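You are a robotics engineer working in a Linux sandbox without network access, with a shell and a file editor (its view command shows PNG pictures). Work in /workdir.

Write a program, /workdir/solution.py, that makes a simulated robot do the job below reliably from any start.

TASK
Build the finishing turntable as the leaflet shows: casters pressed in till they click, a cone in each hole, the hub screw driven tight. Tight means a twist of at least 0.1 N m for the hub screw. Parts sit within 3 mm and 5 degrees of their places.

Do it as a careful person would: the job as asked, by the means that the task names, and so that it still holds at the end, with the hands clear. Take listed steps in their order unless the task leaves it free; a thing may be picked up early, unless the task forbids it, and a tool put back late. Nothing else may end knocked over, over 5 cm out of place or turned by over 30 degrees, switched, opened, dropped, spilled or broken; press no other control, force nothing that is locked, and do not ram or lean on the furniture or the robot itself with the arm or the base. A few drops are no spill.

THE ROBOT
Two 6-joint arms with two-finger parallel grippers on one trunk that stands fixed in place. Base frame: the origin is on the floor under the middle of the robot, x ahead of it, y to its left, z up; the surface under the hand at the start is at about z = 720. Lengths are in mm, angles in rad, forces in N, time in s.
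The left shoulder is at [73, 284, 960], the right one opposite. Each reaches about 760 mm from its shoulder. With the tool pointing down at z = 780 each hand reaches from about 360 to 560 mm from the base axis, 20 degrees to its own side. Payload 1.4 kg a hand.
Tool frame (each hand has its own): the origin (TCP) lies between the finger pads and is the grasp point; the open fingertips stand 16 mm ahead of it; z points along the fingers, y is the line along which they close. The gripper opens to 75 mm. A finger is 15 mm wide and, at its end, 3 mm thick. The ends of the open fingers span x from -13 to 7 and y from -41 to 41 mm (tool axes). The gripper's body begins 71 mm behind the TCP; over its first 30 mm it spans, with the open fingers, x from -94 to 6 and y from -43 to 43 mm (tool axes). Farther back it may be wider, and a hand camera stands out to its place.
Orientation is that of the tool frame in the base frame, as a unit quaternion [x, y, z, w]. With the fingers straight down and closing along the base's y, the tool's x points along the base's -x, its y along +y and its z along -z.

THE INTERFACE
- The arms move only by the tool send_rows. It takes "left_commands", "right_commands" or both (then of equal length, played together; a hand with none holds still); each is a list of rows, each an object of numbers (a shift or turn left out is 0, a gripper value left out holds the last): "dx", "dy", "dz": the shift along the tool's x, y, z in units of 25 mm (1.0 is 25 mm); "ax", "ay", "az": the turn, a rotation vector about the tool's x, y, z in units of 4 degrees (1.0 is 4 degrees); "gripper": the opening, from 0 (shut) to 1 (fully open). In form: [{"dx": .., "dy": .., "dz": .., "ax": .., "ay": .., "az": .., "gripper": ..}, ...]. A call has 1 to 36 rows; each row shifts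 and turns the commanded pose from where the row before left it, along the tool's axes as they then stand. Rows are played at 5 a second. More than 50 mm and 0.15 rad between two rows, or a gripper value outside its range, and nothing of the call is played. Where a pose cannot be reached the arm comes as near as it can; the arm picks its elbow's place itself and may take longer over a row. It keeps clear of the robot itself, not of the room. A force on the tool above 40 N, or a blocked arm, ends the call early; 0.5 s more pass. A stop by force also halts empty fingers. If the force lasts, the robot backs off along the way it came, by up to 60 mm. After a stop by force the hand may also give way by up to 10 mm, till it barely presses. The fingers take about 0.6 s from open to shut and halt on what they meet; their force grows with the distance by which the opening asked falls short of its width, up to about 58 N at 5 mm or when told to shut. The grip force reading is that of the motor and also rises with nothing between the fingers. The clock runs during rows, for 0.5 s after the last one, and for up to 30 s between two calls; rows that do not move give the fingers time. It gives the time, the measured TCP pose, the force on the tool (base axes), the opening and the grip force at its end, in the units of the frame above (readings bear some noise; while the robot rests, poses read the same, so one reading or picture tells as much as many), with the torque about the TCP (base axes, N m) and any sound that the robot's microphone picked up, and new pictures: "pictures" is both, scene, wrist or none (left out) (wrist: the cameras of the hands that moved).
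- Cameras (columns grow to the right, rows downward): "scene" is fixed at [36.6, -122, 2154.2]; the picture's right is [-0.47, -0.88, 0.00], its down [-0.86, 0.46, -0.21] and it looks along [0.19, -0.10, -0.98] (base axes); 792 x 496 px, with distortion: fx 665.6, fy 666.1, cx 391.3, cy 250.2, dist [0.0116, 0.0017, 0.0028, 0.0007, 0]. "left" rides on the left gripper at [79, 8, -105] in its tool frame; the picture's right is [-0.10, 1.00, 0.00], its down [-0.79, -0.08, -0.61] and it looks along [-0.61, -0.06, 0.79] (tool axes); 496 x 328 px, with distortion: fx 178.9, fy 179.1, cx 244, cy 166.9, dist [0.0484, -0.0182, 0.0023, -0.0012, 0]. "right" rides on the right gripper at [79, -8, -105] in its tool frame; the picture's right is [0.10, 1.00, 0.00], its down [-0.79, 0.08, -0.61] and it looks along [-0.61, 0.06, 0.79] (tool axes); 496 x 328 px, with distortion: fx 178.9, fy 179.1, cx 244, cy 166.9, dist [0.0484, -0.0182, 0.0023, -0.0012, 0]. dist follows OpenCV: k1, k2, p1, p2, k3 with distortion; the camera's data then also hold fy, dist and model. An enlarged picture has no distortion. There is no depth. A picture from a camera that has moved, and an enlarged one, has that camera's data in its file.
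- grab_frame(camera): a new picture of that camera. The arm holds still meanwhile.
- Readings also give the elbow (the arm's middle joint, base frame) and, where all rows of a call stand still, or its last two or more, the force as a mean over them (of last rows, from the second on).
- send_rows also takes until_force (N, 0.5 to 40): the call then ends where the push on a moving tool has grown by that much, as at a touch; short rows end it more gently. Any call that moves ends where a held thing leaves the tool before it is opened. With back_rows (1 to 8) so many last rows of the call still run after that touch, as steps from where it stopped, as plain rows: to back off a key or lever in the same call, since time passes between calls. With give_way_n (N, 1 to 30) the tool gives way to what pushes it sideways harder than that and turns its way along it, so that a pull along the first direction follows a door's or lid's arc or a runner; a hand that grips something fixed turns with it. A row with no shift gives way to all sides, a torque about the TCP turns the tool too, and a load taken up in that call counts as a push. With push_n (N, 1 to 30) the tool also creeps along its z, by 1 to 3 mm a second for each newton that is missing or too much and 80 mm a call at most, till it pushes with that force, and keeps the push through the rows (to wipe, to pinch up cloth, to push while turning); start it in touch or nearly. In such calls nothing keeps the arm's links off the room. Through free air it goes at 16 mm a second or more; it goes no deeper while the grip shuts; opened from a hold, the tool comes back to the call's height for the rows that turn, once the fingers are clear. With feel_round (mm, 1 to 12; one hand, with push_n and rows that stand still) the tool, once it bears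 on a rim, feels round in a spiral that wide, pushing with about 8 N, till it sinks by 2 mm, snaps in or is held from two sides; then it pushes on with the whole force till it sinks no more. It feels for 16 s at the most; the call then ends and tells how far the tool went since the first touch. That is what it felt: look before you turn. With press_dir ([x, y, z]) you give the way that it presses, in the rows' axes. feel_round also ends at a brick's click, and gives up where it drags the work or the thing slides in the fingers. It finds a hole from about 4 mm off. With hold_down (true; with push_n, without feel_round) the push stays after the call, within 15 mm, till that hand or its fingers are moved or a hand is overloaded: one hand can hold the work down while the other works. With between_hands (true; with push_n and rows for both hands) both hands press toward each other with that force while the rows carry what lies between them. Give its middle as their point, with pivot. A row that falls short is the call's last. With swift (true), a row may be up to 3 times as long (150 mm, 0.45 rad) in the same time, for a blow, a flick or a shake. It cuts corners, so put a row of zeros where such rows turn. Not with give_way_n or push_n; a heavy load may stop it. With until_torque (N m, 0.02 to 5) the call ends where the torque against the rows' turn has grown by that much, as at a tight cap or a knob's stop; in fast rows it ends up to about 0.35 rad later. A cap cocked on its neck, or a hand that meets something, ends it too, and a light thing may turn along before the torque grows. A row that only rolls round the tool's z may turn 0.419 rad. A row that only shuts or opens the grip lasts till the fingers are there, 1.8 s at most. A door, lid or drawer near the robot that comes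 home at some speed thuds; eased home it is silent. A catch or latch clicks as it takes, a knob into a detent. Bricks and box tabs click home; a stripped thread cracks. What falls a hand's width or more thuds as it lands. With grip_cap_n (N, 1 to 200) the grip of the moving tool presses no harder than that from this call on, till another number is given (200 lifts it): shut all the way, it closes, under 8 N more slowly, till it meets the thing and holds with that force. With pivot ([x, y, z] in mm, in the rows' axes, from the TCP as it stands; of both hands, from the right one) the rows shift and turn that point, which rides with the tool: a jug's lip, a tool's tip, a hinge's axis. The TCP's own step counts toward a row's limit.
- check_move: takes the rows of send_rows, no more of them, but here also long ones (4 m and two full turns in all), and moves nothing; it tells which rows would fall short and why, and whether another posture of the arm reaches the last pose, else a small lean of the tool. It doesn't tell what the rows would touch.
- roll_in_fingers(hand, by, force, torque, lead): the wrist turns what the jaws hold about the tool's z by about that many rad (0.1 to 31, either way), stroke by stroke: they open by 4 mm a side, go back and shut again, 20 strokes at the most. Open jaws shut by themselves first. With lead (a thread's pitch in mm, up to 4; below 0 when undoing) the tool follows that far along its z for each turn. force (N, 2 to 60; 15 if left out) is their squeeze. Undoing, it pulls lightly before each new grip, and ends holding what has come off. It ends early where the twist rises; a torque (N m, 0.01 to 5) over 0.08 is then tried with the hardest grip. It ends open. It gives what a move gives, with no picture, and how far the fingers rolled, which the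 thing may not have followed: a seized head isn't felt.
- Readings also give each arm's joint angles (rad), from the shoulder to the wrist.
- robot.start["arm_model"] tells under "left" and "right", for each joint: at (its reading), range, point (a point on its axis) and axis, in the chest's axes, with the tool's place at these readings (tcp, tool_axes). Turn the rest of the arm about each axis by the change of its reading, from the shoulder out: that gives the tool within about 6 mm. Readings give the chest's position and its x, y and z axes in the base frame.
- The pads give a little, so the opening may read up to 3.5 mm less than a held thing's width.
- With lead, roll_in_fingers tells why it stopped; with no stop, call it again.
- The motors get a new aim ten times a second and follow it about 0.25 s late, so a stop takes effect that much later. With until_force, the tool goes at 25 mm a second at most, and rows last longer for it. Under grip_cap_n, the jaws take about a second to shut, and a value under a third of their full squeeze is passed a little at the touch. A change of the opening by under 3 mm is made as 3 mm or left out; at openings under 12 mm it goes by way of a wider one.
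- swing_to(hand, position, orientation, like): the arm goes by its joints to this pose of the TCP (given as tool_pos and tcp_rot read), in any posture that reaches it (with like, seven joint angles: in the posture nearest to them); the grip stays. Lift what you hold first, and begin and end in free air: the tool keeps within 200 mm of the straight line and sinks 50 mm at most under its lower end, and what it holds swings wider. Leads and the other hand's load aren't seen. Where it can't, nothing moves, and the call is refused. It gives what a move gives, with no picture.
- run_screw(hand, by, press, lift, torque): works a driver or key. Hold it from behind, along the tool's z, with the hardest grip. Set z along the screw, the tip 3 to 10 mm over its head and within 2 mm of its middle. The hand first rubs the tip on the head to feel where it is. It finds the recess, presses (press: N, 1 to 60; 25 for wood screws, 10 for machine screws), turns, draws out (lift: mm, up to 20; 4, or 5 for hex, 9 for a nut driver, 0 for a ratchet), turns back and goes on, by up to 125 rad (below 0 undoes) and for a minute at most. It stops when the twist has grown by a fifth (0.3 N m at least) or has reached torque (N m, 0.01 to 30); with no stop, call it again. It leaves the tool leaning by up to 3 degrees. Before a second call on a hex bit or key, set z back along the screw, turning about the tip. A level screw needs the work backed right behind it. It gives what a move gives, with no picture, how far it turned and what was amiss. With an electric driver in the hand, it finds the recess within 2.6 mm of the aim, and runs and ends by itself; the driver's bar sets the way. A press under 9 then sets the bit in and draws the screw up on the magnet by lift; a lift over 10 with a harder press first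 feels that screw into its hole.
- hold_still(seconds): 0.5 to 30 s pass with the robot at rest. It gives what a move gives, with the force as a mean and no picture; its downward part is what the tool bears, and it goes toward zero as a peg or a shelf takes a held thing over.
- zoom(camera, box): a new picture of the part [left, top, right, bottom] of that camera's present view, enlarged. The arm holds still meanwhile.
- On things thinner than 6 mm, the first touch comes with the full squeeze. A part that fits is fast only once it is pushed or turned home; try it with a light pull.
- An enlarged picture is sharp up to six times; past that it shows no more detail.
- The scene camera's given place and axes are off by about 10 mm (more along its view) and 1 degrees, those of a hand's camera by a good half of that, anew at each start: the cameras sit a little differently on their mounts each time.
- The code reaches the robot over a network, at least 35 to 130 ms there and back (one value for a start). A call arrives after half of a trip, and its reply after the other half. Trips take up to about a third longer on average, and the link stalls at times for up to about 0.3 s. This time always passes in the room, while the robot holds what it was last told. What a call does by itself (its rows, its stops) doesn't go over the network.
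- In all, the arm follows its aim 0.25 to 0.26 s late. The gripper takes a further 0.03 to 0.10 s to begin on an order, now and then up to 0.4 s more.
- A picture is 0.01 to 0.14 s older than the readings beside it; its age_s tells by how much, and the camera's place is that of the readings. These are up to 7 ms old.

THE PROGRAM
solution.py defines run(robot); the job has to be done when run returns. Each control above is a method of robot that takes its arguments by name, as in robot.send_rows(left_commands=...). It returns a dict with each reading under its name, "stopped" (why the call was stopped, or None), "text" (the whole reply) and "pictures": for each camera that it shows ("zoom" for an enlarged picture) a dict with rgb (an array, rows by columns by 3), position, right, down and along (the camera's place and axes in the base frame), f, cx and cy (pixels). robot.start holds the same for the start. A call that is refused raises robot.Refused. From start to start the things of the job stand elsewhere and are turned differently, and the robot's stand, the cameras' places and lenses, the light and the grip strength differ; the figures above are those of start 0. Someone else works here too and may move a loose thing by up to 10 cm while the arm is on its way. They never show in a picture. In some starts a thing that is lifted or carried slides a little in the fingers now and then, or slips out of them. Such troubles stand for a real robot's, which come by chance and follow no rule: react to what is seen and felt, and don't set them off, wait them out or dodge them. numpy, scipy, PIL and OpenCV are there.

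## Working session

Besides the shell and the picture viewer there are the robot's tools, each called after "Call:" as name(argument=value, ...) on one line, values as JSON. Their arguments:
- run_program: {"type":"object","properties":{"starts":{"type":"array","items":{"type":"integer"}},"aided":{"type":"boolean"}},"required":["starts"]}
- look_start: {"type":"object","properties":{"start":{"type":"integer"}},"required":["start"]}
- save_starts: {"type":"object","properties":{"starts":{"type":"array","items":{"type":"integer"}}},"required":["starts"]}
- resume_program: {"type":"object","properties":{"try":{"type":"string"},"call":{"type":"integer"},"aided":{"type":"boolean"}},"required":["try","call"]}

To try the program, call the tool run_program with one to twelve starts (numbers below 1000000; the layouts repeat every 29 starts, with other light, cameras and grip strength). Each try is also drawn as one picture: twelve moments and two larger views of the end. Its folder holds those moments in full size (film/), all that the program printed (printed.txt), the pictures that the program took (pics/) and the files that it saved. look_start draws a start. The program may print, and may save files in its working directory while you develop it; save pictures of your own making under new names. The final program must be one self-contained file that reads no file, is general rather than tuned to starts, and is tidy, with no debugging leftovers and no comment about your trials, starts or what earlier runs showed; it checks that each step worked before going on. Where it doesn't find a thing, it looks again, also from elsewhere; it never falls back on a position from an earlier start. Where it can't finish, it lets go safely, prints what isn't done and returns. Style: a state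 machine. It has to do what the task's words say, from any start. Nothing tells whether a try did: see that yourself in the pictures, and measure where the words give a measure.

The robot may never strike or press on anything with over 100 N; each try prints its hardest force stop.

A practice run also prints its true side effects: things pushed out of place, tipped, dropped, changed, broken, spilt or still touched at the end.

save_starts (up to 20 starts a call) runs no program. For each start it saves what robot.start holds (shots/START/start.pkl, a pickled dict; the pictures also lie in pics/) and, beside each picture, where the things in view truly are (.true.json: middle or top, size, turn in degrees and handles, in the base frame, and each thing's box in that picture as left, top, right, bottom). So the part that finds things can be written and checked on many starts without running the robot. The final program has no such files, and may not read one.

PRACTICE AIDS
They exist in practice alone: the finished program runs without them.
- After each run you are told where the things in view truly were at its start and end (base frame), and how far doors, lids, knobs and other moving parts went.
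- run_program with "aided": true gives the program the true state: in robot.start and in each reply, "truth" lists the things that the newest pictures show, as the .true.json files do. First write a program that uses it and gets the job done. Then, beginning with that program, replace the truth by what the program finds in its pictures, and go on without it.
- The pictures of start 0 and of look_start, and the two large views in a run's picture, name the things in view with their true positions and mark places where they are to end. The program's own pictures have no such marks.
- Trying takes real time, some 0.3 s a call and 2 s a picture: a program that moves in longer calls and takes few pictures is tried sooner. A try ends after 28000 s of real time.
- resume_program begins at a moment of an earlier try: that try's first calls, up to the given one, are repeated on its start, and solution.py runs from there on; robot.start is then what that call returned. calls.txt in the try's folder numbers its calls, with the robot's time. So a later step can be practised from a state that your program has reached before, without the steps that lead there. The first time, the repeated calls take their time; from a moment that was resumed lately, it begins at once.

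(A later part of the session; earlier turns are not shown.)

```bash
cd /workdir && cat src/j_pilot.py src/k_hand.py
```

```text
# ---------------------------------------------------------------- finding ways for an arm

class Pilot(Arm):
    """An arm that keeps clear of what the scene holds, and passes above any small part, known or not."""

    LOWEST_WAY = 835

    def __init__(self, robot, hand, calibration, scene):
        super().__init__(robot, hand, calibration)
        self.scene, self.shunned, self.baffled = scene, [], 0
        self.parked = joints_for(self.side, hand_pose([300, 370 * self.side, 1060], 0, 20))

    def forearm(self, q):
        points = joint_frames(self.side, q)[0]
        return points[..., 3:4, :] + (points[..., 2:3, :] - points[..., 3:4, :]) * np.linspace(0, 1, 6)[:, None]

    def note_place(self, q):
        """Enter this arm in the scene at these joint angles, for the other one to keep clear of."""
        hand = np.array([[-12, 0, -15, 50], [-44, 0, -80, 85], [-44, 0, -170, 50], [80, 0, -115, 35]], float)
        spheres = [np.c_[carry(self.tool(q), hand[:, :3]), hand[:, 3]], np.c_[self.forearm(q), np.full(6, 50)]]
        if self.held:
            spheres.append(np.c_[carry(self.tool(q) @ self.held.pose, self.held.shape.spheres[:, :3]), self.held.shape.spheres[:, 3]])
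        self.scene.arms[self.hand] = Thing(Balls(np.concatenate(spheres)), np.eye(4))

    def gaps(self, q, opening, skip=(), held=None):
        """How far each piece of the hand, the forearm and a held thing is from anything else, at joint angles (n x 6)."""
        spheres, skip = FINGERS.spheres(opening), [*skip, self.scene.arms.get(self.hand)]
        spheres[:, 3] += 0.04 * (FINGERS.TIP - spheres[:, 2])
        if held:
            spheres = np.r_[spheres, np.c_[carry(held.pose, held.shape.spheres[:, :3]), held.shape.spheres[:, 3]]]
        hand = self.scene.distance(carry(self.tool(q), spheres[:, :3]), skip) - spheres[:, 3]
        return np.c_[hand, self.scene.distance(self.forearm(q), skip) - 45]

    def clearance(self, q, opening, held=None):
        return self.gaps(q, opening, held=held).min(-1)

    def reaches(self, T, room=0.06):
        """Joint angles for poses, and which of them are truly within reach."""
        q = self.joints(T)
        return q, (joint_room(q) > room) & (length(place(self.tool(q)) - place(T)) < 1.0)

    def between(self, a, b):
        step = step_between(forward(self.side, a), forward(self.side, b))
        span = max(length(step[3:]) / 42, length(step[:3]) / 0.125, abs(b - a).max() / 0.125)
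        return a + eased(span)[:, None] * (b - a)

    def awkwardness(self, q):
        """The cost of joint angles near their ends, with a nearly straight elbow or a twisted wrist, or like some
        at which things went wrong."""
        return (12 * np.maximum(0.3 - joint_room(q), 0) + 50 * np.maximum(0.95 - q[:, 2], 0) ** 2 + 0.3 * q[:, 5] ** 2
                + 2 * (q[:, 4] - np.pi / 2) ** 2 + self.dislike(q))

    def dislike(self, q):
        return sum(8 * np.exp(-(length(q - other) / 0.35) ** 2) for other in self.shunned)

    def escapes(self, q, height, pace=40.0):
        """Paths from joint angles to a pose that much higher: straight up, drawn in or out, or a little way up
        and then by the joints."""
        T = self.tool(q)
        inward = unit((shoulder(self.side) - place(T)) * [1, 1, 0])
        for drift in (0 * inward, 0.3 * inward, [0.3, 0, 0], 0.7 * inward, [0.7, 0, -0.2], inward - [0, 0, 0.3]):
            path, fine = self.reaches(straight(T, shift(*height * (drift + np.array([0, 0, 1]))) @ T, pace), 0.0)
            if fine.all():
                yield path
        path, fine = self.reaches(straight(T, raised(T, min(height, 30)), 20), 0.0)
        first = np.r_[[q], path[np.cumprod(fine) > 0]]
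        ends = [first[-1] - 0.9 * np.eye(6)[self.LIFT]] + [np.r_[q[0] + aside, self.parked[1:5], q[5]] for aside in (0, 0.4, -0.4)]
        for end in ends:
            way = np.linspace(first[-1], end, 25)
            gained = place(self.tool(way))[:, 2] - T[2, 3]
            yield np.r_[first, self.between(first[-1], way[np.minimum(gained, height).argmax()])]

    def route(self, goal, opening):
        """The lowest way to the goal's joint angles that keeps clear, and by how much it does."""
        ends = np.array([self.q, goal])
        tight, spots = self.clearance(ends, opening, self.held), place(self.tool(ends))

        def spare(path):
            dense = np.concatenate([path, (path[1:] + path[:-1]) / 2])
            gone = length(place(self.tool(dense))[:, None] - spots)
            needed = np.minimum((np.minimum(tight, 30) - 3 + 0.2 * np.maximum(gone - 25, 0)).min(1), 25)
            return (self.clearance(dense, opening, self.held) - needed).min()

        def first_clear(paths):
            best = None
            for path in paths:
                trial = path, spare(path)
                best = trial if best is None or trial[1] > best[1] else best
                if best[1] >= 0:
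                    break
            return best

        def by_level(level):
            up, down = (first_clear(self.escapes(q, level - z))[0] if level > z + 10 else np.array([q])
                        for q, z in zip(ends, spots[:, 2]))
            return np.concatenate([up[len(up) < 2:], self.between(up[-1], down[-1]), down[-2::-1], [goal]])

        nearby = length((spots[1] - spots[0])[:2]) < 25 and abs(goal - self.q).max() < 0.5
        return first_clear(by_level(level) for level in [0] * int(nearby) + [*range(self.LOWEST_WAY, 1200, 45)])

    def travel(self, goal, opening=None, daring=1):
        """Go round all obstacles to the goal's joint angles."""
        path, spare = self.route(goal, max(self.opening, opening or 0))
        if spare < -15 * daring:
            self.shunned.append(goal)
            self.baffled += 1
            raise NoWay(f"the {self.hand} arm has no clear way")
        self.baffled = 0
        self.follow(path, opening)
        if path[:, 2].min() < 1.0:
            self.reorder(self.order)

    def park(self):
        if abs(self.q - self.parked).max() > 0.1:
            self.travel(self.parked, daring=1 + self.baffled / 2)

    def viewpoints(self, target, distance, slant=25.0, unlike=(), apart=40.0, margin=25.0, skip=()):
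        """Joint angles, the best first, to see a point from about that far and at that slant from the
        vertical, if possible from another direction than the views that it should be unlike."""
        bearing = np.degrees(np.arctan2(*(target - shoulder(self.side))[1::-1]))
        yaw, pitch, stretch = grid(bearing + np.arange(-100, 101, 20), np.arange(-25, 66, 10), [1, 1.3, 1.7, 2.3]).T
        T = hand_pose(np.zeros(3), yaw, pitch)
        camera = place(inverse(self.calibration.tool_in_camera(self.hand)))
        sight = T[:, :3, :3] @ [-0.26, 0, 0.966]
        T = placed(T, target - sight * distance * stretch[:, None] - T[:, :3, :3] @ camera)
        q, fine = self.reaches(T)
        cost = (abs(np.degrees(np.arccos(np.minimum(-sight[:, 2], 1))) - slant) / 15 + 2.5 * np.log(stretch)
                + 0.4 * abs(q - self.q).max(1) + 2 * np.maximum(0.9 - q[:, 2], 0))
        for view in unlike:
            cost += np.maximum(apart - np.degrees(np.arccos(np.clip(sight @ unit(target - view.eye), -1, 1))), 0) / 7
        refused = []
        for k in (k for k in np.argsort(cost) if fine[k]):
            line = target - sight[k] * np.arange(35, distance * stretch[k] - 20, 12)[:, None]
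            if all(length(q[k] - other) > 0.4 for other in refused) \
                    and self.scene.distance(line, [*skip, self.scene.arms.get(self.hand)]).min() > 8 \
                    and self.clearance(q[k:k + 1], self.opening, held=self.held)[0] > margin:
                yield q[k]
                refused.append(q[k])

    def look(self, target, radius):
        """An enlarged picture in which what the hand holds is masked."""
        view = super().look(target, radius)
        return view.without(self.held.shape.hulls(view.tool @ self.held.pose)) if self.held else view
# ---------------------------------------------------------------- taking and placing parts

def heading_of(T):
    return np.degrees(np.arctan2(T[..., 1, 2], T[..., 0, 2]))


def spun(poses, angles):
    return (poses[..., None, :, :] @ turn(2, np.radians(angles))).reshape(-1, 4, 4)


def ways_round(pose):
    """Poses that look the same as a turned part's pose, and whose y is about level."""
    level = leaning(place(pose), heading_of(pose), tilt_of(pose))
    if not 12 < tilt_of(pose) < 168:
        return spun(level, np.arange(0, 360, 15))
    return spun(level, np.add.outer([0, 180], [-24, -12, 0, 12, 24]).ravel())


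class Takings:
    """Ways to take a part: their costs, the part's poses in the fingers, the tool's poses, and the openings."""

    def __init__(self, costs, grasps, poses, openings):
        self.costs, self.grasps, self.poses, self.openings = costs, grasps, poses, openings

    def __getitem__(self, keep):
        return Takings(self.costs[keep], self.grasps[keep], self.poses[keep], self.openings[keep])

    def thinned(self):
        """The two best for each lean of the part in the fingers."""
        alike = self.grasps[:, :3, 2] @ self.grasps[:, :3, 2].T > 0.999
        return self[(alike & (self.costs < self.costs[:, None])).sum(1) < 2]


class Transfer:
    """A way for an arm to move a part: how it is taken, the tool's pose at which it is set down,
    the seat that it goes into (None on the table), and the cost of it all."""

    def __init__(self, arm, cost, taking, setting, seat):
        self.arm, self.cost, self.setting, self.seat = arm, cost, setting, seat
        self.grasp, self.taking, self.opening = taking.grasps, taking.poses, taking.openings


class Hand(Pilot):
    """An arm that takes parts and sets them in."""

    PADS = np.array([[-1, 11, 0], [-1, 12.8, 1], [-3.5, 13, 2], [1.8, 13, 2]])
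    FINGERTIPS = np.array([-1.0, 0.0, FINGERS.TIP])
    RELEASE, HOPELESS, HOVER, DROP = 9.0, 45.0, 6.0, 2.0

    def grasps(self, shape, pads=4, step=5):
        """A part's possible poses in the fingers, and the cost of the place on the pads (x, z, cost) that each uses."""
        pad, height, lean = grid(range(pads), shape.grips, np.arange(-180, 180, step)).T
        x, z, cost = self.PADS[pad.astype(int)].T
        return shift(x, 0, z) @ inverse(hand_pose(np.zeros(3), 0, lean)) @ shift(z=-height), cost

    def ease(self, T, opening, skip=(), lift=30.0, short=0.0):
        """The cost of working at tool poses, or so much short of them: infinite out of reach, and high close to anything."""
        T = raised(T, short)
        cost = np.full(len(T), np.inf)
        likely = np.nonzero((T[:, 2, 2] < -0.45) & (abs(T[:, 2, 1]) < 0.5))[0]
        likely = likely[joint_room(joints_for(self.side, T[likely])) > -0.08]
        for some in np.array_split(likely, len(likely) // 800 + 1):
            q, fine = self.reaches(T[some], 0.05)
            fine &= self.reaches(raised(T[some], lift), 0.03)[1]
            if fine.any():
                q, some = q[fine], some[fine]
                gaps = self.gaps(q, opening, skip)
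                slant = np.degrees(np.arccos(np.minimum(-T[some, 2, 2], 1)))
                cost[some] = (0.004 * (np.maximum(6 - gaps, 0) ** 2).sum(1) + 12 * np.maximum(0.8 - gaps.min(1), 0)
                              + (slant / 25) ** 2 * np.where(T[some, 2, 0] < 0, 1.3, 1) + 25 * T[some, 2, 1] ** 2
                              + self.awkwardness(q))
        return cost

    def ease_table(self, poses, grasps, opening, skip, lift=30.0, short=0.0):
        """The tool's poses and their costs for each grasp (rows) and each of a part's poses (columns)."""
        T = poses @ inverse(grasps)[:, None]
        return T, self.ease(T.reshape(-1, 4, 4), opening, skip, lift, short).reshape(T.shape[:2])

    def takings(self, part):
        """The best way to take a part by each grasp that this hand can use."""
        grasps, pad_cost = self.grasps(part.shape)
        poses, openings = ways_round(part.pose), part.shape.width + np.array([14.0, 7.0])
        if part.shape is SLEEVE:
            poses = np.r_[poses, ways_round(part.pose @ shift(z=SLEEVE.height) @ turn(1, np.pi))]
        (T, wide), (_, narrow) = (self.ease_table(poses, grasps, opening, [part]) for opening in openings)
        costs = np.c_[wide, narrow + 2]
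        which, column = np.divmod(costs.argmin(1), len(poses))
        takings = Takings(pad_cost + costs.min(1), grasps, T[np.arange(len(T)), column], openings[which])
        return takings[takings.costs < self.HOPELESS]

    def holding(self):
        """The present grasp as the only way to take the held part."""
        return Takings(np.zeros(1), self.held.pose[None], self.pose[None], np.array([self.opening]))

    def transfers(self, part, takings, goals, further=0.0, seat=None):
        """The best way, if there is one, to bring a part to one of the goal poses, each with a further cost."""
        lift = seat.entry + 22 if seat else 30.0
        T, costs = self.ease_table(goals, takings.grasps, part.shape.width + self.RELEASE, [part], lift, self.DROP)
        totals = np.where(costs < self.HOPELESS, costs + takings.costs[:, None] + further, np.inf)
        if not np.isfinite(totals).any():
            return []
        row, column = np.unravel_index(totals.argmin(), totals.shape)
        return [Transfer(self, totals[row, column], takings[row], T[row, column], seat)]

    def rise(self, height, pace=40.0):
        self.follow(next(self.escapes(self.q, height, pace)))

    def hover(self, T, least, most, opening=None):
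        """Travel to above a tool pose, as high within these bounds as the arm gets there."""
        q, fine = self.reaches(raised(T, np.linspace(least, most, 6)), 0.0)
        if not fine.any():
            raise NoWay(f"the {self.hand} arm doesn't reach far enough")
        self.travel(q[fine][-1], opening)

    def pinched(self, pose):
        """The point on the axis of a part (pose in the tool's axes) that lies between the pads."""
        return place(pose) + pose[:3, 2] * (pose[:3, 2] @ ([0, 0, 11] - place(pose)))

    def grip(self, part):
        """Shut the fingers on a part, which squares itself between them, and take up its weight."""
        self.rest(3, 0)
        if abs(self.opening + 1.5 - part.shape.width) > 3:
            raise Trouble(f"the fingers shut to {self.opening} mm on the {part.shape.name}")
        pose = inverse(self.pose) @ part.pose
        middle = self.pinched(pose)
        squared = nudged(np.eye(4), np.r_[np.cross(pose[:3, 2], unit(pose[:3, 2] * [1, 0, 1])), 0, 0, 0])
        self.held = Thing(part.shape, shift(*middle * [1, 0, 1]) @ squared @ shift(*-middle) @ pose)
        self.scene.remove(part)
        self.send([self.order + self.bearing(self.q) / self.STIFFNESS])

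    def has_lost(self):
        return bool(self.held) and self.opening < self.held.shape.width - 4.5

    def inspect(self):
        """Measure where the held part sits, as it may have slid or turned between the pads."""
        held = self.held
        if self.has_lost():
            raise Trouble(f"the {held.shape.name} has left the fingers")
        view = Arm.look(self, carry(self.pose, held.middle[None])[0], 0.65 * held.shape.extent + 14)
        pad, axis = self.pinched(held.pose), held.pose[:3, 2]
        prior = spread_matrix((1, 2, 10), 1e3, view.tool[:3, :3] @ np.c_[np.cross([0, 1, 0], axis), [0, 1, 0], axis]) \
            + spread_matrix(1e3, (1.5, 0.7, 1.0), view.tool[:3, :3])
        fit = fit_pose(held.shape, view.tool @ held.pose, [view], prior, (2.5, 1.5, 1.0, 0.6))
        if fit.support < 0.6:
            x, z, lean = grid(np.arange(-6, 6.1, 1.0), np.arange(-6, 6.1, 1.0), np.arange(-12, 13, 4)).T
            poses = view.tool @ shift(x + pad[0], 0, z + pad[2]) @ turn(1, np.radians(lean)) @ shift(*-pad * [1, 0, 1]) @ held.pose
            start = poses[edge_score(held.shape.edges(view, fit.pose), poses, view, 0.8).argmax()]
            slid = fit_pose(held.shape, start, [view], prior, (1.5, 1.0, 0.6))
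            fit = slid if slid.support > fit.support + 0.1 else fit
        held.pose = inverse(view.tool) @ fit.pose
        return fit.support

    @property
    def foot(self):
        return place(self.pose @ self.held.pose)

    def upright_at(self, goal):
        """The tool pose, turned as little as can be, at which the held part has the goal's place and axis."""
        part = self.pose @ self.held.pose
        return placed(nudged(part, np.r_[np.cross(part[:3, 2], goal[:3, 2]), 0, 0, 0]), place(goal)) @ inverse(self.held.pose)

    def approach(self, goal):
        """Come to about where the shoulder alone will sink the held thing, upright, to the goal, unless it is there."""
        point = place(self.held.pose)
        way = self.sinking(point)[0]
        T = shift(*-self.HOVER * way) @ self.upright_at(goal)
        step = step_between(self.pose @ shift(*point), T @ shift(*point))
        if length(step[:3]) > 0.05 or abs(step[5]) > 6 or length(step[3:] + way * step[5]) > 5:
            self.move(T, 12)

    def aim(self, goal, tolerance=0.45):
        """Hover just where the shoulder alone will sink the held thing's foot to the goal."""
        point = place(self.held.pose)
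        self.approach(goal)
        self.steer(place(goal) - self.HOVER * self.sinking(point)[0], point, (4.0, tolerance, tolerance))

    def sink_to(self, height, beyond=0.0, rows=4):
        self.sink(place(self.held.pose), self.foot[2] - height, beyond, rows)

    def peck(self, rim):
        """Lower the held part onto a hole's rim at that height and press lightly; gives how deep it has sunk."""
        self.sink_to(rim, 0.022, 6)
        if 1.2 < rim - self.foot[2] < 5:
            self.creep(np.eye(6)[self.LIFT] * 0.012, 2)
        return rim - self.foot[2]

    def touch_at(self, height):
        """Correct the held part's depth in front of the camera, given the height at which its foot stands."""
        sight = self.foot - place(self.pose @ inverse(self.calibration.tool_in_camera(self.hand)))
        change = np.clip((height - self.foot[2]) / min(unit(sight)[2], -0.3), -5, 5) * unit(sight)
        self.held.pose = inverse(self.pose) @ shift(*change) @ self.pose @ self.held.pose

    def lower_into(self, goal):
        """Lower the held part, whose foot has found its hole, to the goal's depth; tells whether it got there."""
        for _ in range(2):
            self.move(self.upright_at(placed(goal, [*self.foot[:2], goal[2, 3] - 3])), 6)
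            if self.foot[2] < goal[2, 3] + 4:
                return True
            self.relax()
        return False

    def let_go(self, opening):
        """Hand the held thing's weight over and open without stirring it; gives the thing as it was left."""
        thing, self.held = Thing(self.held.shape, self.pose @ self.held.pose), None
        self.relax()
        self.rest(3, opening)
        return thing
```

```bash
cd /workdir && cat src/l_cell.py src/m_plan.py
```

```text
# ---------------------------------------------------------------- the robot at its table

class Cell:
    """Both arms and all that they know of the table."""

    STATIONS = ((300, 380, -3), (420, 300, 8), (500, 380, 20), (500, 130, 20), (390, 80, 13), (300, 150, -2))
    STATION_HEIGHT, TILES = 1005, ((28, 0, 244, 143), (244, 0, 460, 143))
    HOLED = (BASE, PLATTER, CASTER_TRAY, CONE_TRAY)
    MOUNTED = TABLE + 35

    def __init__(self, robot):
        start = robot.start
        self.scene = Scene()
        self.calibration = Calibration({hand: inverse(read_pose(start, hand)) @ picture_pose(start["pictures"][hand])
                                        for hand in SIDES})
        self.arms = {hand: Hand(robot, hand, self.calibration, self.scene) for hand in SIDES}
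        self.survey = []

    def other(self, arm):
        return self.arms["left" if arm.hand == "right" else "right"]

    def make_way(self, arm):
        """Park the other arm unless it holds something, and tell the scene where to reckon with the arms."""
        other = self.other(arm)
        if not other.held:
            arm.note_place(arm.q)
            other.park()
        arm.note_place(arm.parked)
        other.note_place(other.q if other.held else other.parked)

    def view_of(self, arm, target, distance, radius, opening=None, **wishes):
        """A picture of a point from a well-chosen place, or None if the arm has none."""
        self.make_way(arm)
        for q in islice(arm.viewpoints(target, distance, **wishes), 4):
            try:
                arm.travel(q, opening)
            except NoWay:
                continue
            return arm.look(target, radius)
        return None

    def sight(self, target, distance, radius, **wishes):
        """A picture of a point by the nearest empty hand that gets one."""
        arms = sorted((arm for arm in self.arms.values() if not arm.held), key=lambda arm: length(target - shoulder(arm.side)))
        for arm, eased_wishes in [(arm, more) for more in ({}, {"margin": 12}) for arm in arms]:
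            view = self.view_of(arm, target, distance, radius, **{**wishes, **eased_wishes})
            if view:
                return view
        raise Trouble(f"no camera gets a sight of {target.round()}")

    # ------------------------------------------------------------ the first look round

    def sweep(self, height):
        """Pictures of the whole table from high above it."""
        views = []
        for arm in self.arms.values():
            self.make_way(arm)
            for x, y, pitch in self.STATIONS:
                pose = hand_pose([x, y * arm.side, self.STATION_HEIGHT + height], 0, pitch)
                arm.follow(arm.between(arm.q, joints_for(arm.side, pose)), arm.FULL_OPENING)
                views += [arm.picture(tile) for tile in self.TILES]
            arm.follow(arm.between(arm.q, arm.parked))
        return views

    def calibrate(self, views):
        """Learn the arms' errors from the plates that these views show, and place those plates in the scene."""
        calibration = self.calibration
        self.survey += views
        for view in views:
            calibration.locate(view)
            holes = find_holes(view, TABLE + 18)
            for plate in self.HOLED:
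                fit = find_plate(plate, view, holes, TABLE)
                if fit:
                    calibration.add(view, plate, fit)
        calibration.solve()
        for view in self.survey:
            calibration.locate(view)
        for plate, spot in calibration.latest.items():
            self.scene.set_fixture(plate, calibration.spots[spot])

    def place_fixtures(self):
        """Find the trays and the driver in the survey, and map what else stands about."""
        scene = self.scene
        for tray in (CASTER_TRAY, CONE_TRAY, HUB_TRAY):
            if tray not in self.calibration.latest:
                scene.fixtures.pop(tray, None)
                fit = find_outline(tray, self.survey, scene.covered(scene.fixtures.values(), 4), TABLE, range(0, 180, 5))
                if fit and fit.support > 0.35:
                    scene.set_fixture(tray, fit.pose)
        for shape, pose in zip((BLOCK, DRIVER), find_driver(self.survey) or ()):
            scene.set_fixture(shape, pose)
        scene.map_clutter(self.survey)

    def study_base(self):
        """Look at the base with both hands from several sides, which ties the arms to each other."""
        for arm in self.arms.values():
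            views = []
            for slant, opening in ((30, 42), (30, 20), (45, 68), (10, 75)):
                target = self.scene.fixtures[BASE].middle
                view = self.view_of(arm, target, 320, 125, opening, slant=slant, unlike=views, margin=60)
                views += [view] if view else []
            self.calibration.find_fingers(arm.hand, views)
            self.calibrate(views)

    # ------------------------------------------------------------ keeping up with things

    def level_of(self, plate):
        return self.MOUNTED if self.scene.fixtures[plate].pose[2, 3] > (TABLE + self.MOUNTED) / 2 else TABLE

    def place_plate(self, plate, pose):
        """Note a plate's pose; the base stays under a mounted platter."""
        self.scene.set_fixture(plate, pose)
        if self.level_of(plate) == self.MOUNTED:
            self.scene.set_fixture(BASE, placed(self.scene.fixtures[BASE].pose, [*place(pose)[:2], TABLE]))

    def fit_plate(self, plate, view, span, spin=6):
        """A plate's fit in a view, up to a span (mm) from where it was. The base may have spun that
        far (degrees), and the platter by any angle."""
        pose, seats = self.scene.fixtures[plate].pose, [seat for seat in self.scene.fitted if seat.plate is plate]
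        view = view.without([hull for arm in self.arms.values() if arm.held and arm.hand != view.hand
                             for hull in arm.held.shape.hulls(arm.pose @ arm.held.pose) + FINGERS.hulls(arm.pose, arm.opening)])

        def fitted(shape, start, view):
            level = leaning([*place(start)[:2], self.level_of(plate)], np.degrees(np.arctan2(start[1, 0], start[0, 0])), 0)
            return fit_pose(shape, start, [view], spread_matrix((0.5, 0.5, 3), (3, 3, 2)), (2.5, 1.5, 1.0, 0.6), level)

        def likeliest(shape, view, angles):
            x, y, angle = grid(np.linspace(-span, span, 9), np.linspace(-span, span, 9), angles).T
            poses = shift(x, y) @ pose @ turn(2, np.radians(angle))
            doubt = (x ** 2 + y ** 2) / span ** 2 + (angle / spin) ** 2
            return poses[(edge_score(shape.edges(view, pose), poses, view, 1.5) - 0.01 * doubt).argmax()]

        if plate is PLATTER:
            bare = view.without_yellow()
            filled = [any(np.allclose(seat.foot[:2], hole) for seat in seats) for hole in PLATTER.holes]
            start = turn_platter(view, fitted(PLATTER_RIM, likeliest(PLATTER_RIM, bare, [0]), bare).pose, filled)
        else:
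            start = likeliest(Laden(plate, seats), view, np.arange(-spin, spin + 1, 2))
        return fitted(Laden(plate, seats), start, view)

    def track(self, plate, view, span=5.0, spin=6):
        """Follow a plate in a view; tells whether it was there."""
        fit = self.fit_plate(plate, view, span, spin)
        if fit.support > 0.5:
            self.place_plate(plate, fit.pose)
        return fit.support > 0.5

    def relate_platter(self, arm, height):
        """Place the base by how the other hand sees it lie to the held platter, which rests that high above it."""
        own = arm.pose @ arm.held.pose
        view = self.other(arm).look(place(own) - [0, 0, 20], 130)
        base = self.fit_plate(BASE, view, 6)
        view = view.without(FINGERS.hulls(arm.pose, arm.opening) + PLATTER.hulls(own)[1:])
        seen = fit_pose(PLATTER, placed(own, [*place(own)[:2], base.pose[2, 3] + height]), [view],
                        spread_matrix((0.5, 0.5, 3), (5, 5, 0.2)), (7.0, 4.0, 2.5, 1.5, 1.0))
        if min(base.support, seen.support) > 0.35:
            self.place_plate(BASE, shift(*place(own) - place(seen.pose)) @ base.pose)

    def refind(self, plate):
        """Look for a plate that is no longer where it was."""
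        scene, thing, views = self.scene, self.scene.fixtures[plate], []
        for _ in range(2):
            views.append(self.sight(thing.middle, 340, 230, slant=15, unlike=views, apart=25, margin=70))
        others = [other for other in scene.fixtures.values() if length((other.middle - thing.middle)[:2]) > 30]
        ignored = scene.covered(others, 4) | scene.crowded | (length(COARSE.points(TABLE) - thing.middle) > 260)
        heading = np.degrees(np.arctan2(thing.pose[1, 0], thing.pose[0, 0]))
        fit = find_outline(plate, views, ignored, self.level_of(plate), heading + np.arange(-40, 41, 5) * (plate is BASE))
        if fit:
            self.place_plate(plate, plate.turned_like(fit.pose, thing.pose))
        if not fit or not any(self.track(plate, view, 8, 30) for view in views):
            raise Trouble(f"the {plate.name} isn't to be seen near its last place")

    def refind_driver(self):
        views = []
        for _ in range(2):
            views.append(self.sight(self.scene.fixtures[BLOCK].middle, 380, 230, slant=40, unlike=views, margin=70,
                                    skip=[self.scene.fixtures[BLOCK], self.scene.fixtures[DRIVER]]))
        for shape, pose in zip((BLOCK, DRIVER), find_driver(views) or ()):
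            self.scene.set_fixture(shape, pose)

    def notice(self, views, wanted, near, radius):
        """Find the loose parts that views show round a point, in place of those known there."""
        scene = self.scene
        found = find_parts(scene, [Evidence(view, scene) for view in views], wanted, near, radius)
        scene.loose = [part for part in scene.loose if length((part.middle - near)[:2]) > 0.7 * radius
                       and all(new.distance(part.middle[None])[0] > 5 for new in found)]
        scene.loose += [Thing(part.shape, part.pose, part.agreement) for part in found]

    def follow_part(self, arm, part):
        """Fit a part anew in a picture by the hand that is about to take it."""
        if part.shape is PLATTER:
            there = self.track(PLATTER, arm.look(part.middle, 110), 8)
        else:
            pose = relocate(self.scene, part, arm.look(part.middle, 0.65 * part.shape.extent + 14))
            there = pose is not None
            part.pose = pose if there else part.pose
        if not there:
            raise Trouble(f"the {part.shape.name} isn't under the hand")

    def are_filled(self, seats):
        """For some seats of one plate: whether pictures from two sides show a part in its place in each."""
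        plate, single, wide, sights = seats[0].plate, len(seats) == 1, [], []
        for _ in range(2):
            middle = np.mean([seat.middle for seat in seats], 0)
            wide.append(self.sight(middle, 190 if single else 270, 120, slant=32, unlike=wide, apart=50, skip=seats))
            if not self.track(plate, wide[-1], 8, 12):
                self.refind(plate)
                raise Trouble(f"the {plate.name} had moved")
            view = self.arms[wide[-1].hand].look(seats[0].middle, 36) if single else wide[-1]
            sights.append([view.from_frame(seat.pose) for seat in seats])
        return [seat.is_filled(views) for seat, views in zip(seats, zip(*sights))]
# ---------------------------------------------------------------- planning

EASY, WORTH_A_DETOUR, SETTING_DOWN, DEAD_END = 7.0, 16.0, 6.0, 200.0
Push = namedtuple("Push", "cost arm pose")


def cheapest(options):
    return min(options, key=lambda option: option.cost, default=None)


def plan_move(cell, part, takings, seats, impatience):
    """The best next move for a part, given some arms' ways to take it: into one of the seats, the far
    ones first, or onto the table as a step toward them, which costs so much more. None if there is no such move."""
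    takings = {arm: ways for arm, ways in takings.items() if len(ways.costs)}
    if not takings:
        return None
    origin = shoulder(min(takings, key=lambda arm: takings[arm].costs.min()).side)
    least, moves = min(ways.costs.min() for ways in takings.values()), []
    for rank, seat in enumerate(sorted(seats, key=lambda seat: -length(seat.middle - origin))):
        for arm, ways in takings.items():
            moves += arm.transfers(part, ways, ways_round(seat.pose), 0.5 * rank, seat)
        if moves and cheapest(moves).cost < least + EASY:
            break
    if not moves or cheapest(moves).cost > least + WORTH_A_DETOUR + impatience:
        moves += detours(cell, part, takings, seats, impatience)
    return cheapest(moves)


def detours(cell, part, takings, seats, impatience=0.0):
    """Each arm's best way to set a part down on the table, with a view to the moves that must follow."""
    shape = part.shape
    spots = cell.scene.free_spots(part, (part.middle + seats[0].middle) / 2, 6)
    if not len(spots):
        return []
    spot, heading, tilt = grid(range(len(spots)), range(0, 360, 30), shape.stages).T
    rests = leaning(np.c_[spots[spot], np.zeros(len(spot))], heading, tilt) @ shift(z=-shape.middle[0, 2])
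    rests[:, 2, 3] += TABLE - shape.hulls(rests)[0][..., 2].min(1)
    rests, goals = spun(rests, [0, 180]), np.concatenate([ways_round(seat.pose)[::2] for seat in seats[::2]])
    tables = []
    for arm in cell.arms.values():
        grasps, pad_cost = arm.grasps(shape, 2, 10)
        there = arm.ease_table(rests, grasps, shape.width + 14, [part])[1].reshape(len(grasps), -1, 2).min(2)
        tables.append((there, pad_cost, arm.ease_table(goals, grasps, shape.width + arm.RELEASE, [part])[1].min(1)))
    there, pad_cost, home = (np.concatenate(column) for column in zip(*tables))
    stop = SETTING_DOWN + 3.0 * (tilt == 0) * (shape in (CONE, CASTER))
    further = np.full(len(tilt), DEAD_END)
    for _ in range(3):
        onward = np.minimum(home, (there + further).min(1))
        further = np.minimum(stop + (there + (pad_cost + onward)[:, None]).min(0), DEAD_END)
    return [move for arm, ways in takings.items() for move in arm.transfers(part, ways.thinned(), rests, np.repeat(further, 2) + impatience)]


def plan_shedding(cell, arm):
    """A way to bring the held part down to the table anyhow, as near to one of its rests as the hand allows."""
    part = Thing(arm.held.shape, arm.pose @ arm.held.pose)
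    spots = np.r_[cell.scene.free_spots(part, part.middle, 8), [part.middle[:2]]]
    spot, yaw, pitch = grid(range(len(spots)), range(0, 360, 30), range(-40, 56, 4)).T
    T = hand_pose(np.c_[spots[spot], np.zeros(len(spot))], yaw, pitch)
    fingers, opening = FINGERS.spheres(arm.opening), part.shape.width + arm.RELEASE
    T[:, 2, 3] = TABLE + 1 - np.minimum(arm.held.shape.hulls(T @ arm.held.pose)[0][..., 2].min(1),
                                        (carry(T, fingers[:, :3])[..., 2] - fingers[:, 3]).min(1))
    costs = arm.ease(T, opening) + abs(tilt_of(T @ arm.held.pose)[:, None] - part.shape.stages).min(1)
    return Transfer(arm, costs.min(), arm.holding()[0], T[costs.argmin()], None)


def plan_push(arm, point):
    """The best pose for pressing down on a point with the shut fingertips."""
    yaw, pitch = grid(np.arange(0, 360, 15), np.arange(-10, 31, 5)).T
    T = hand_pose(point, yaw, pitch) @ shift(*-arm.FINGERTIPS)
    cost = arm.ease(raised(T, 6), 0) + (pitch / 8) ** 2 + 0.5 * length(joints_for(arm.side, T) - arm.q)
    return Push(cost.min(), arm, T[cost.argmin()])


def driver_cost(arm, T, opening, strain=0.0):
    """The cost of tool poses for working with the driver, which may be pressed down with a force (N)."""
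    q, fine = arm.reaches(T, 0.02)
    cost = np.full(len(T), np.inf)
    if fine.any():
        q = q[fine]
        pressed = q + arm.jacobian(q, [0, 0, 0])[..., 5] * -1e-3 * strain / arm.STIFFNESS
        gaps = np.minimum(arm.clearance(q, opening), arm.clearance(pressed, opening))
        cost[fine] = arm.awkwardness(q) + np.where(gaps > 2, 0.04 * np.maximum(15 - gaps, 0) ** 2, np.inf)
    return cost


def plan_driving(arm, takings, top):
    """The best way to stand the driver on the screw's top, given some ways to take it."""
    T = spun(placed(np.eye(4), top), np.arange(0, 360, 10)) @ inverse(takings.grasps)[:, None]
    flat = T.reshape(-1, 4, 4)
    costs = driver_cost(arm, flat, DRIVER.width, 20.0) + np.where(arm.reaches(raised(flat, 30), 0.0)[1], 0, np.inf)
    costs = costs.reshape(T.shape[:2]) + takings.costs[:, None]
    if not np.isfinite(costs).any():
        return []
    row, column = np.unravel_index(costs.argmin(), costs.shape)
    return [Transfer(arm, costs[row, column], takings[row], T[row, column], None)]


def driver_takings(arm, driver):
    """Ways to take the driver by its body from the side and to draw it out of its block."""
    height, pitch, heading = grid(DRIVER.grips, range(40, 76, 5), range(0, 360, 90)).T
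    grasps = inverse(shift(z=height) @ hand_pose(np.zeros(3), heading, pitch) @ shift(z=-2))
    T = driver.pose @ inverse(grasps)
    costs = driver_cost(arm, T, 60) + ((pitch - 55) / 15) ** 2 + 3 * (heading % 180 > 0)
    for other in (raised(T, DRIVER.DRAW), T @ shift(z=-DRIVER.APPROACH)):
        q, fine = arm.reaches(other, 0.0)
        costs += np.where(fine, 0.5 * arm.awkwardness(q), np.inf)
    return Takings(costs, grasps, T, np.full(len(T), arm.FULL_OPENING))[np.isfinite(costs)]
```

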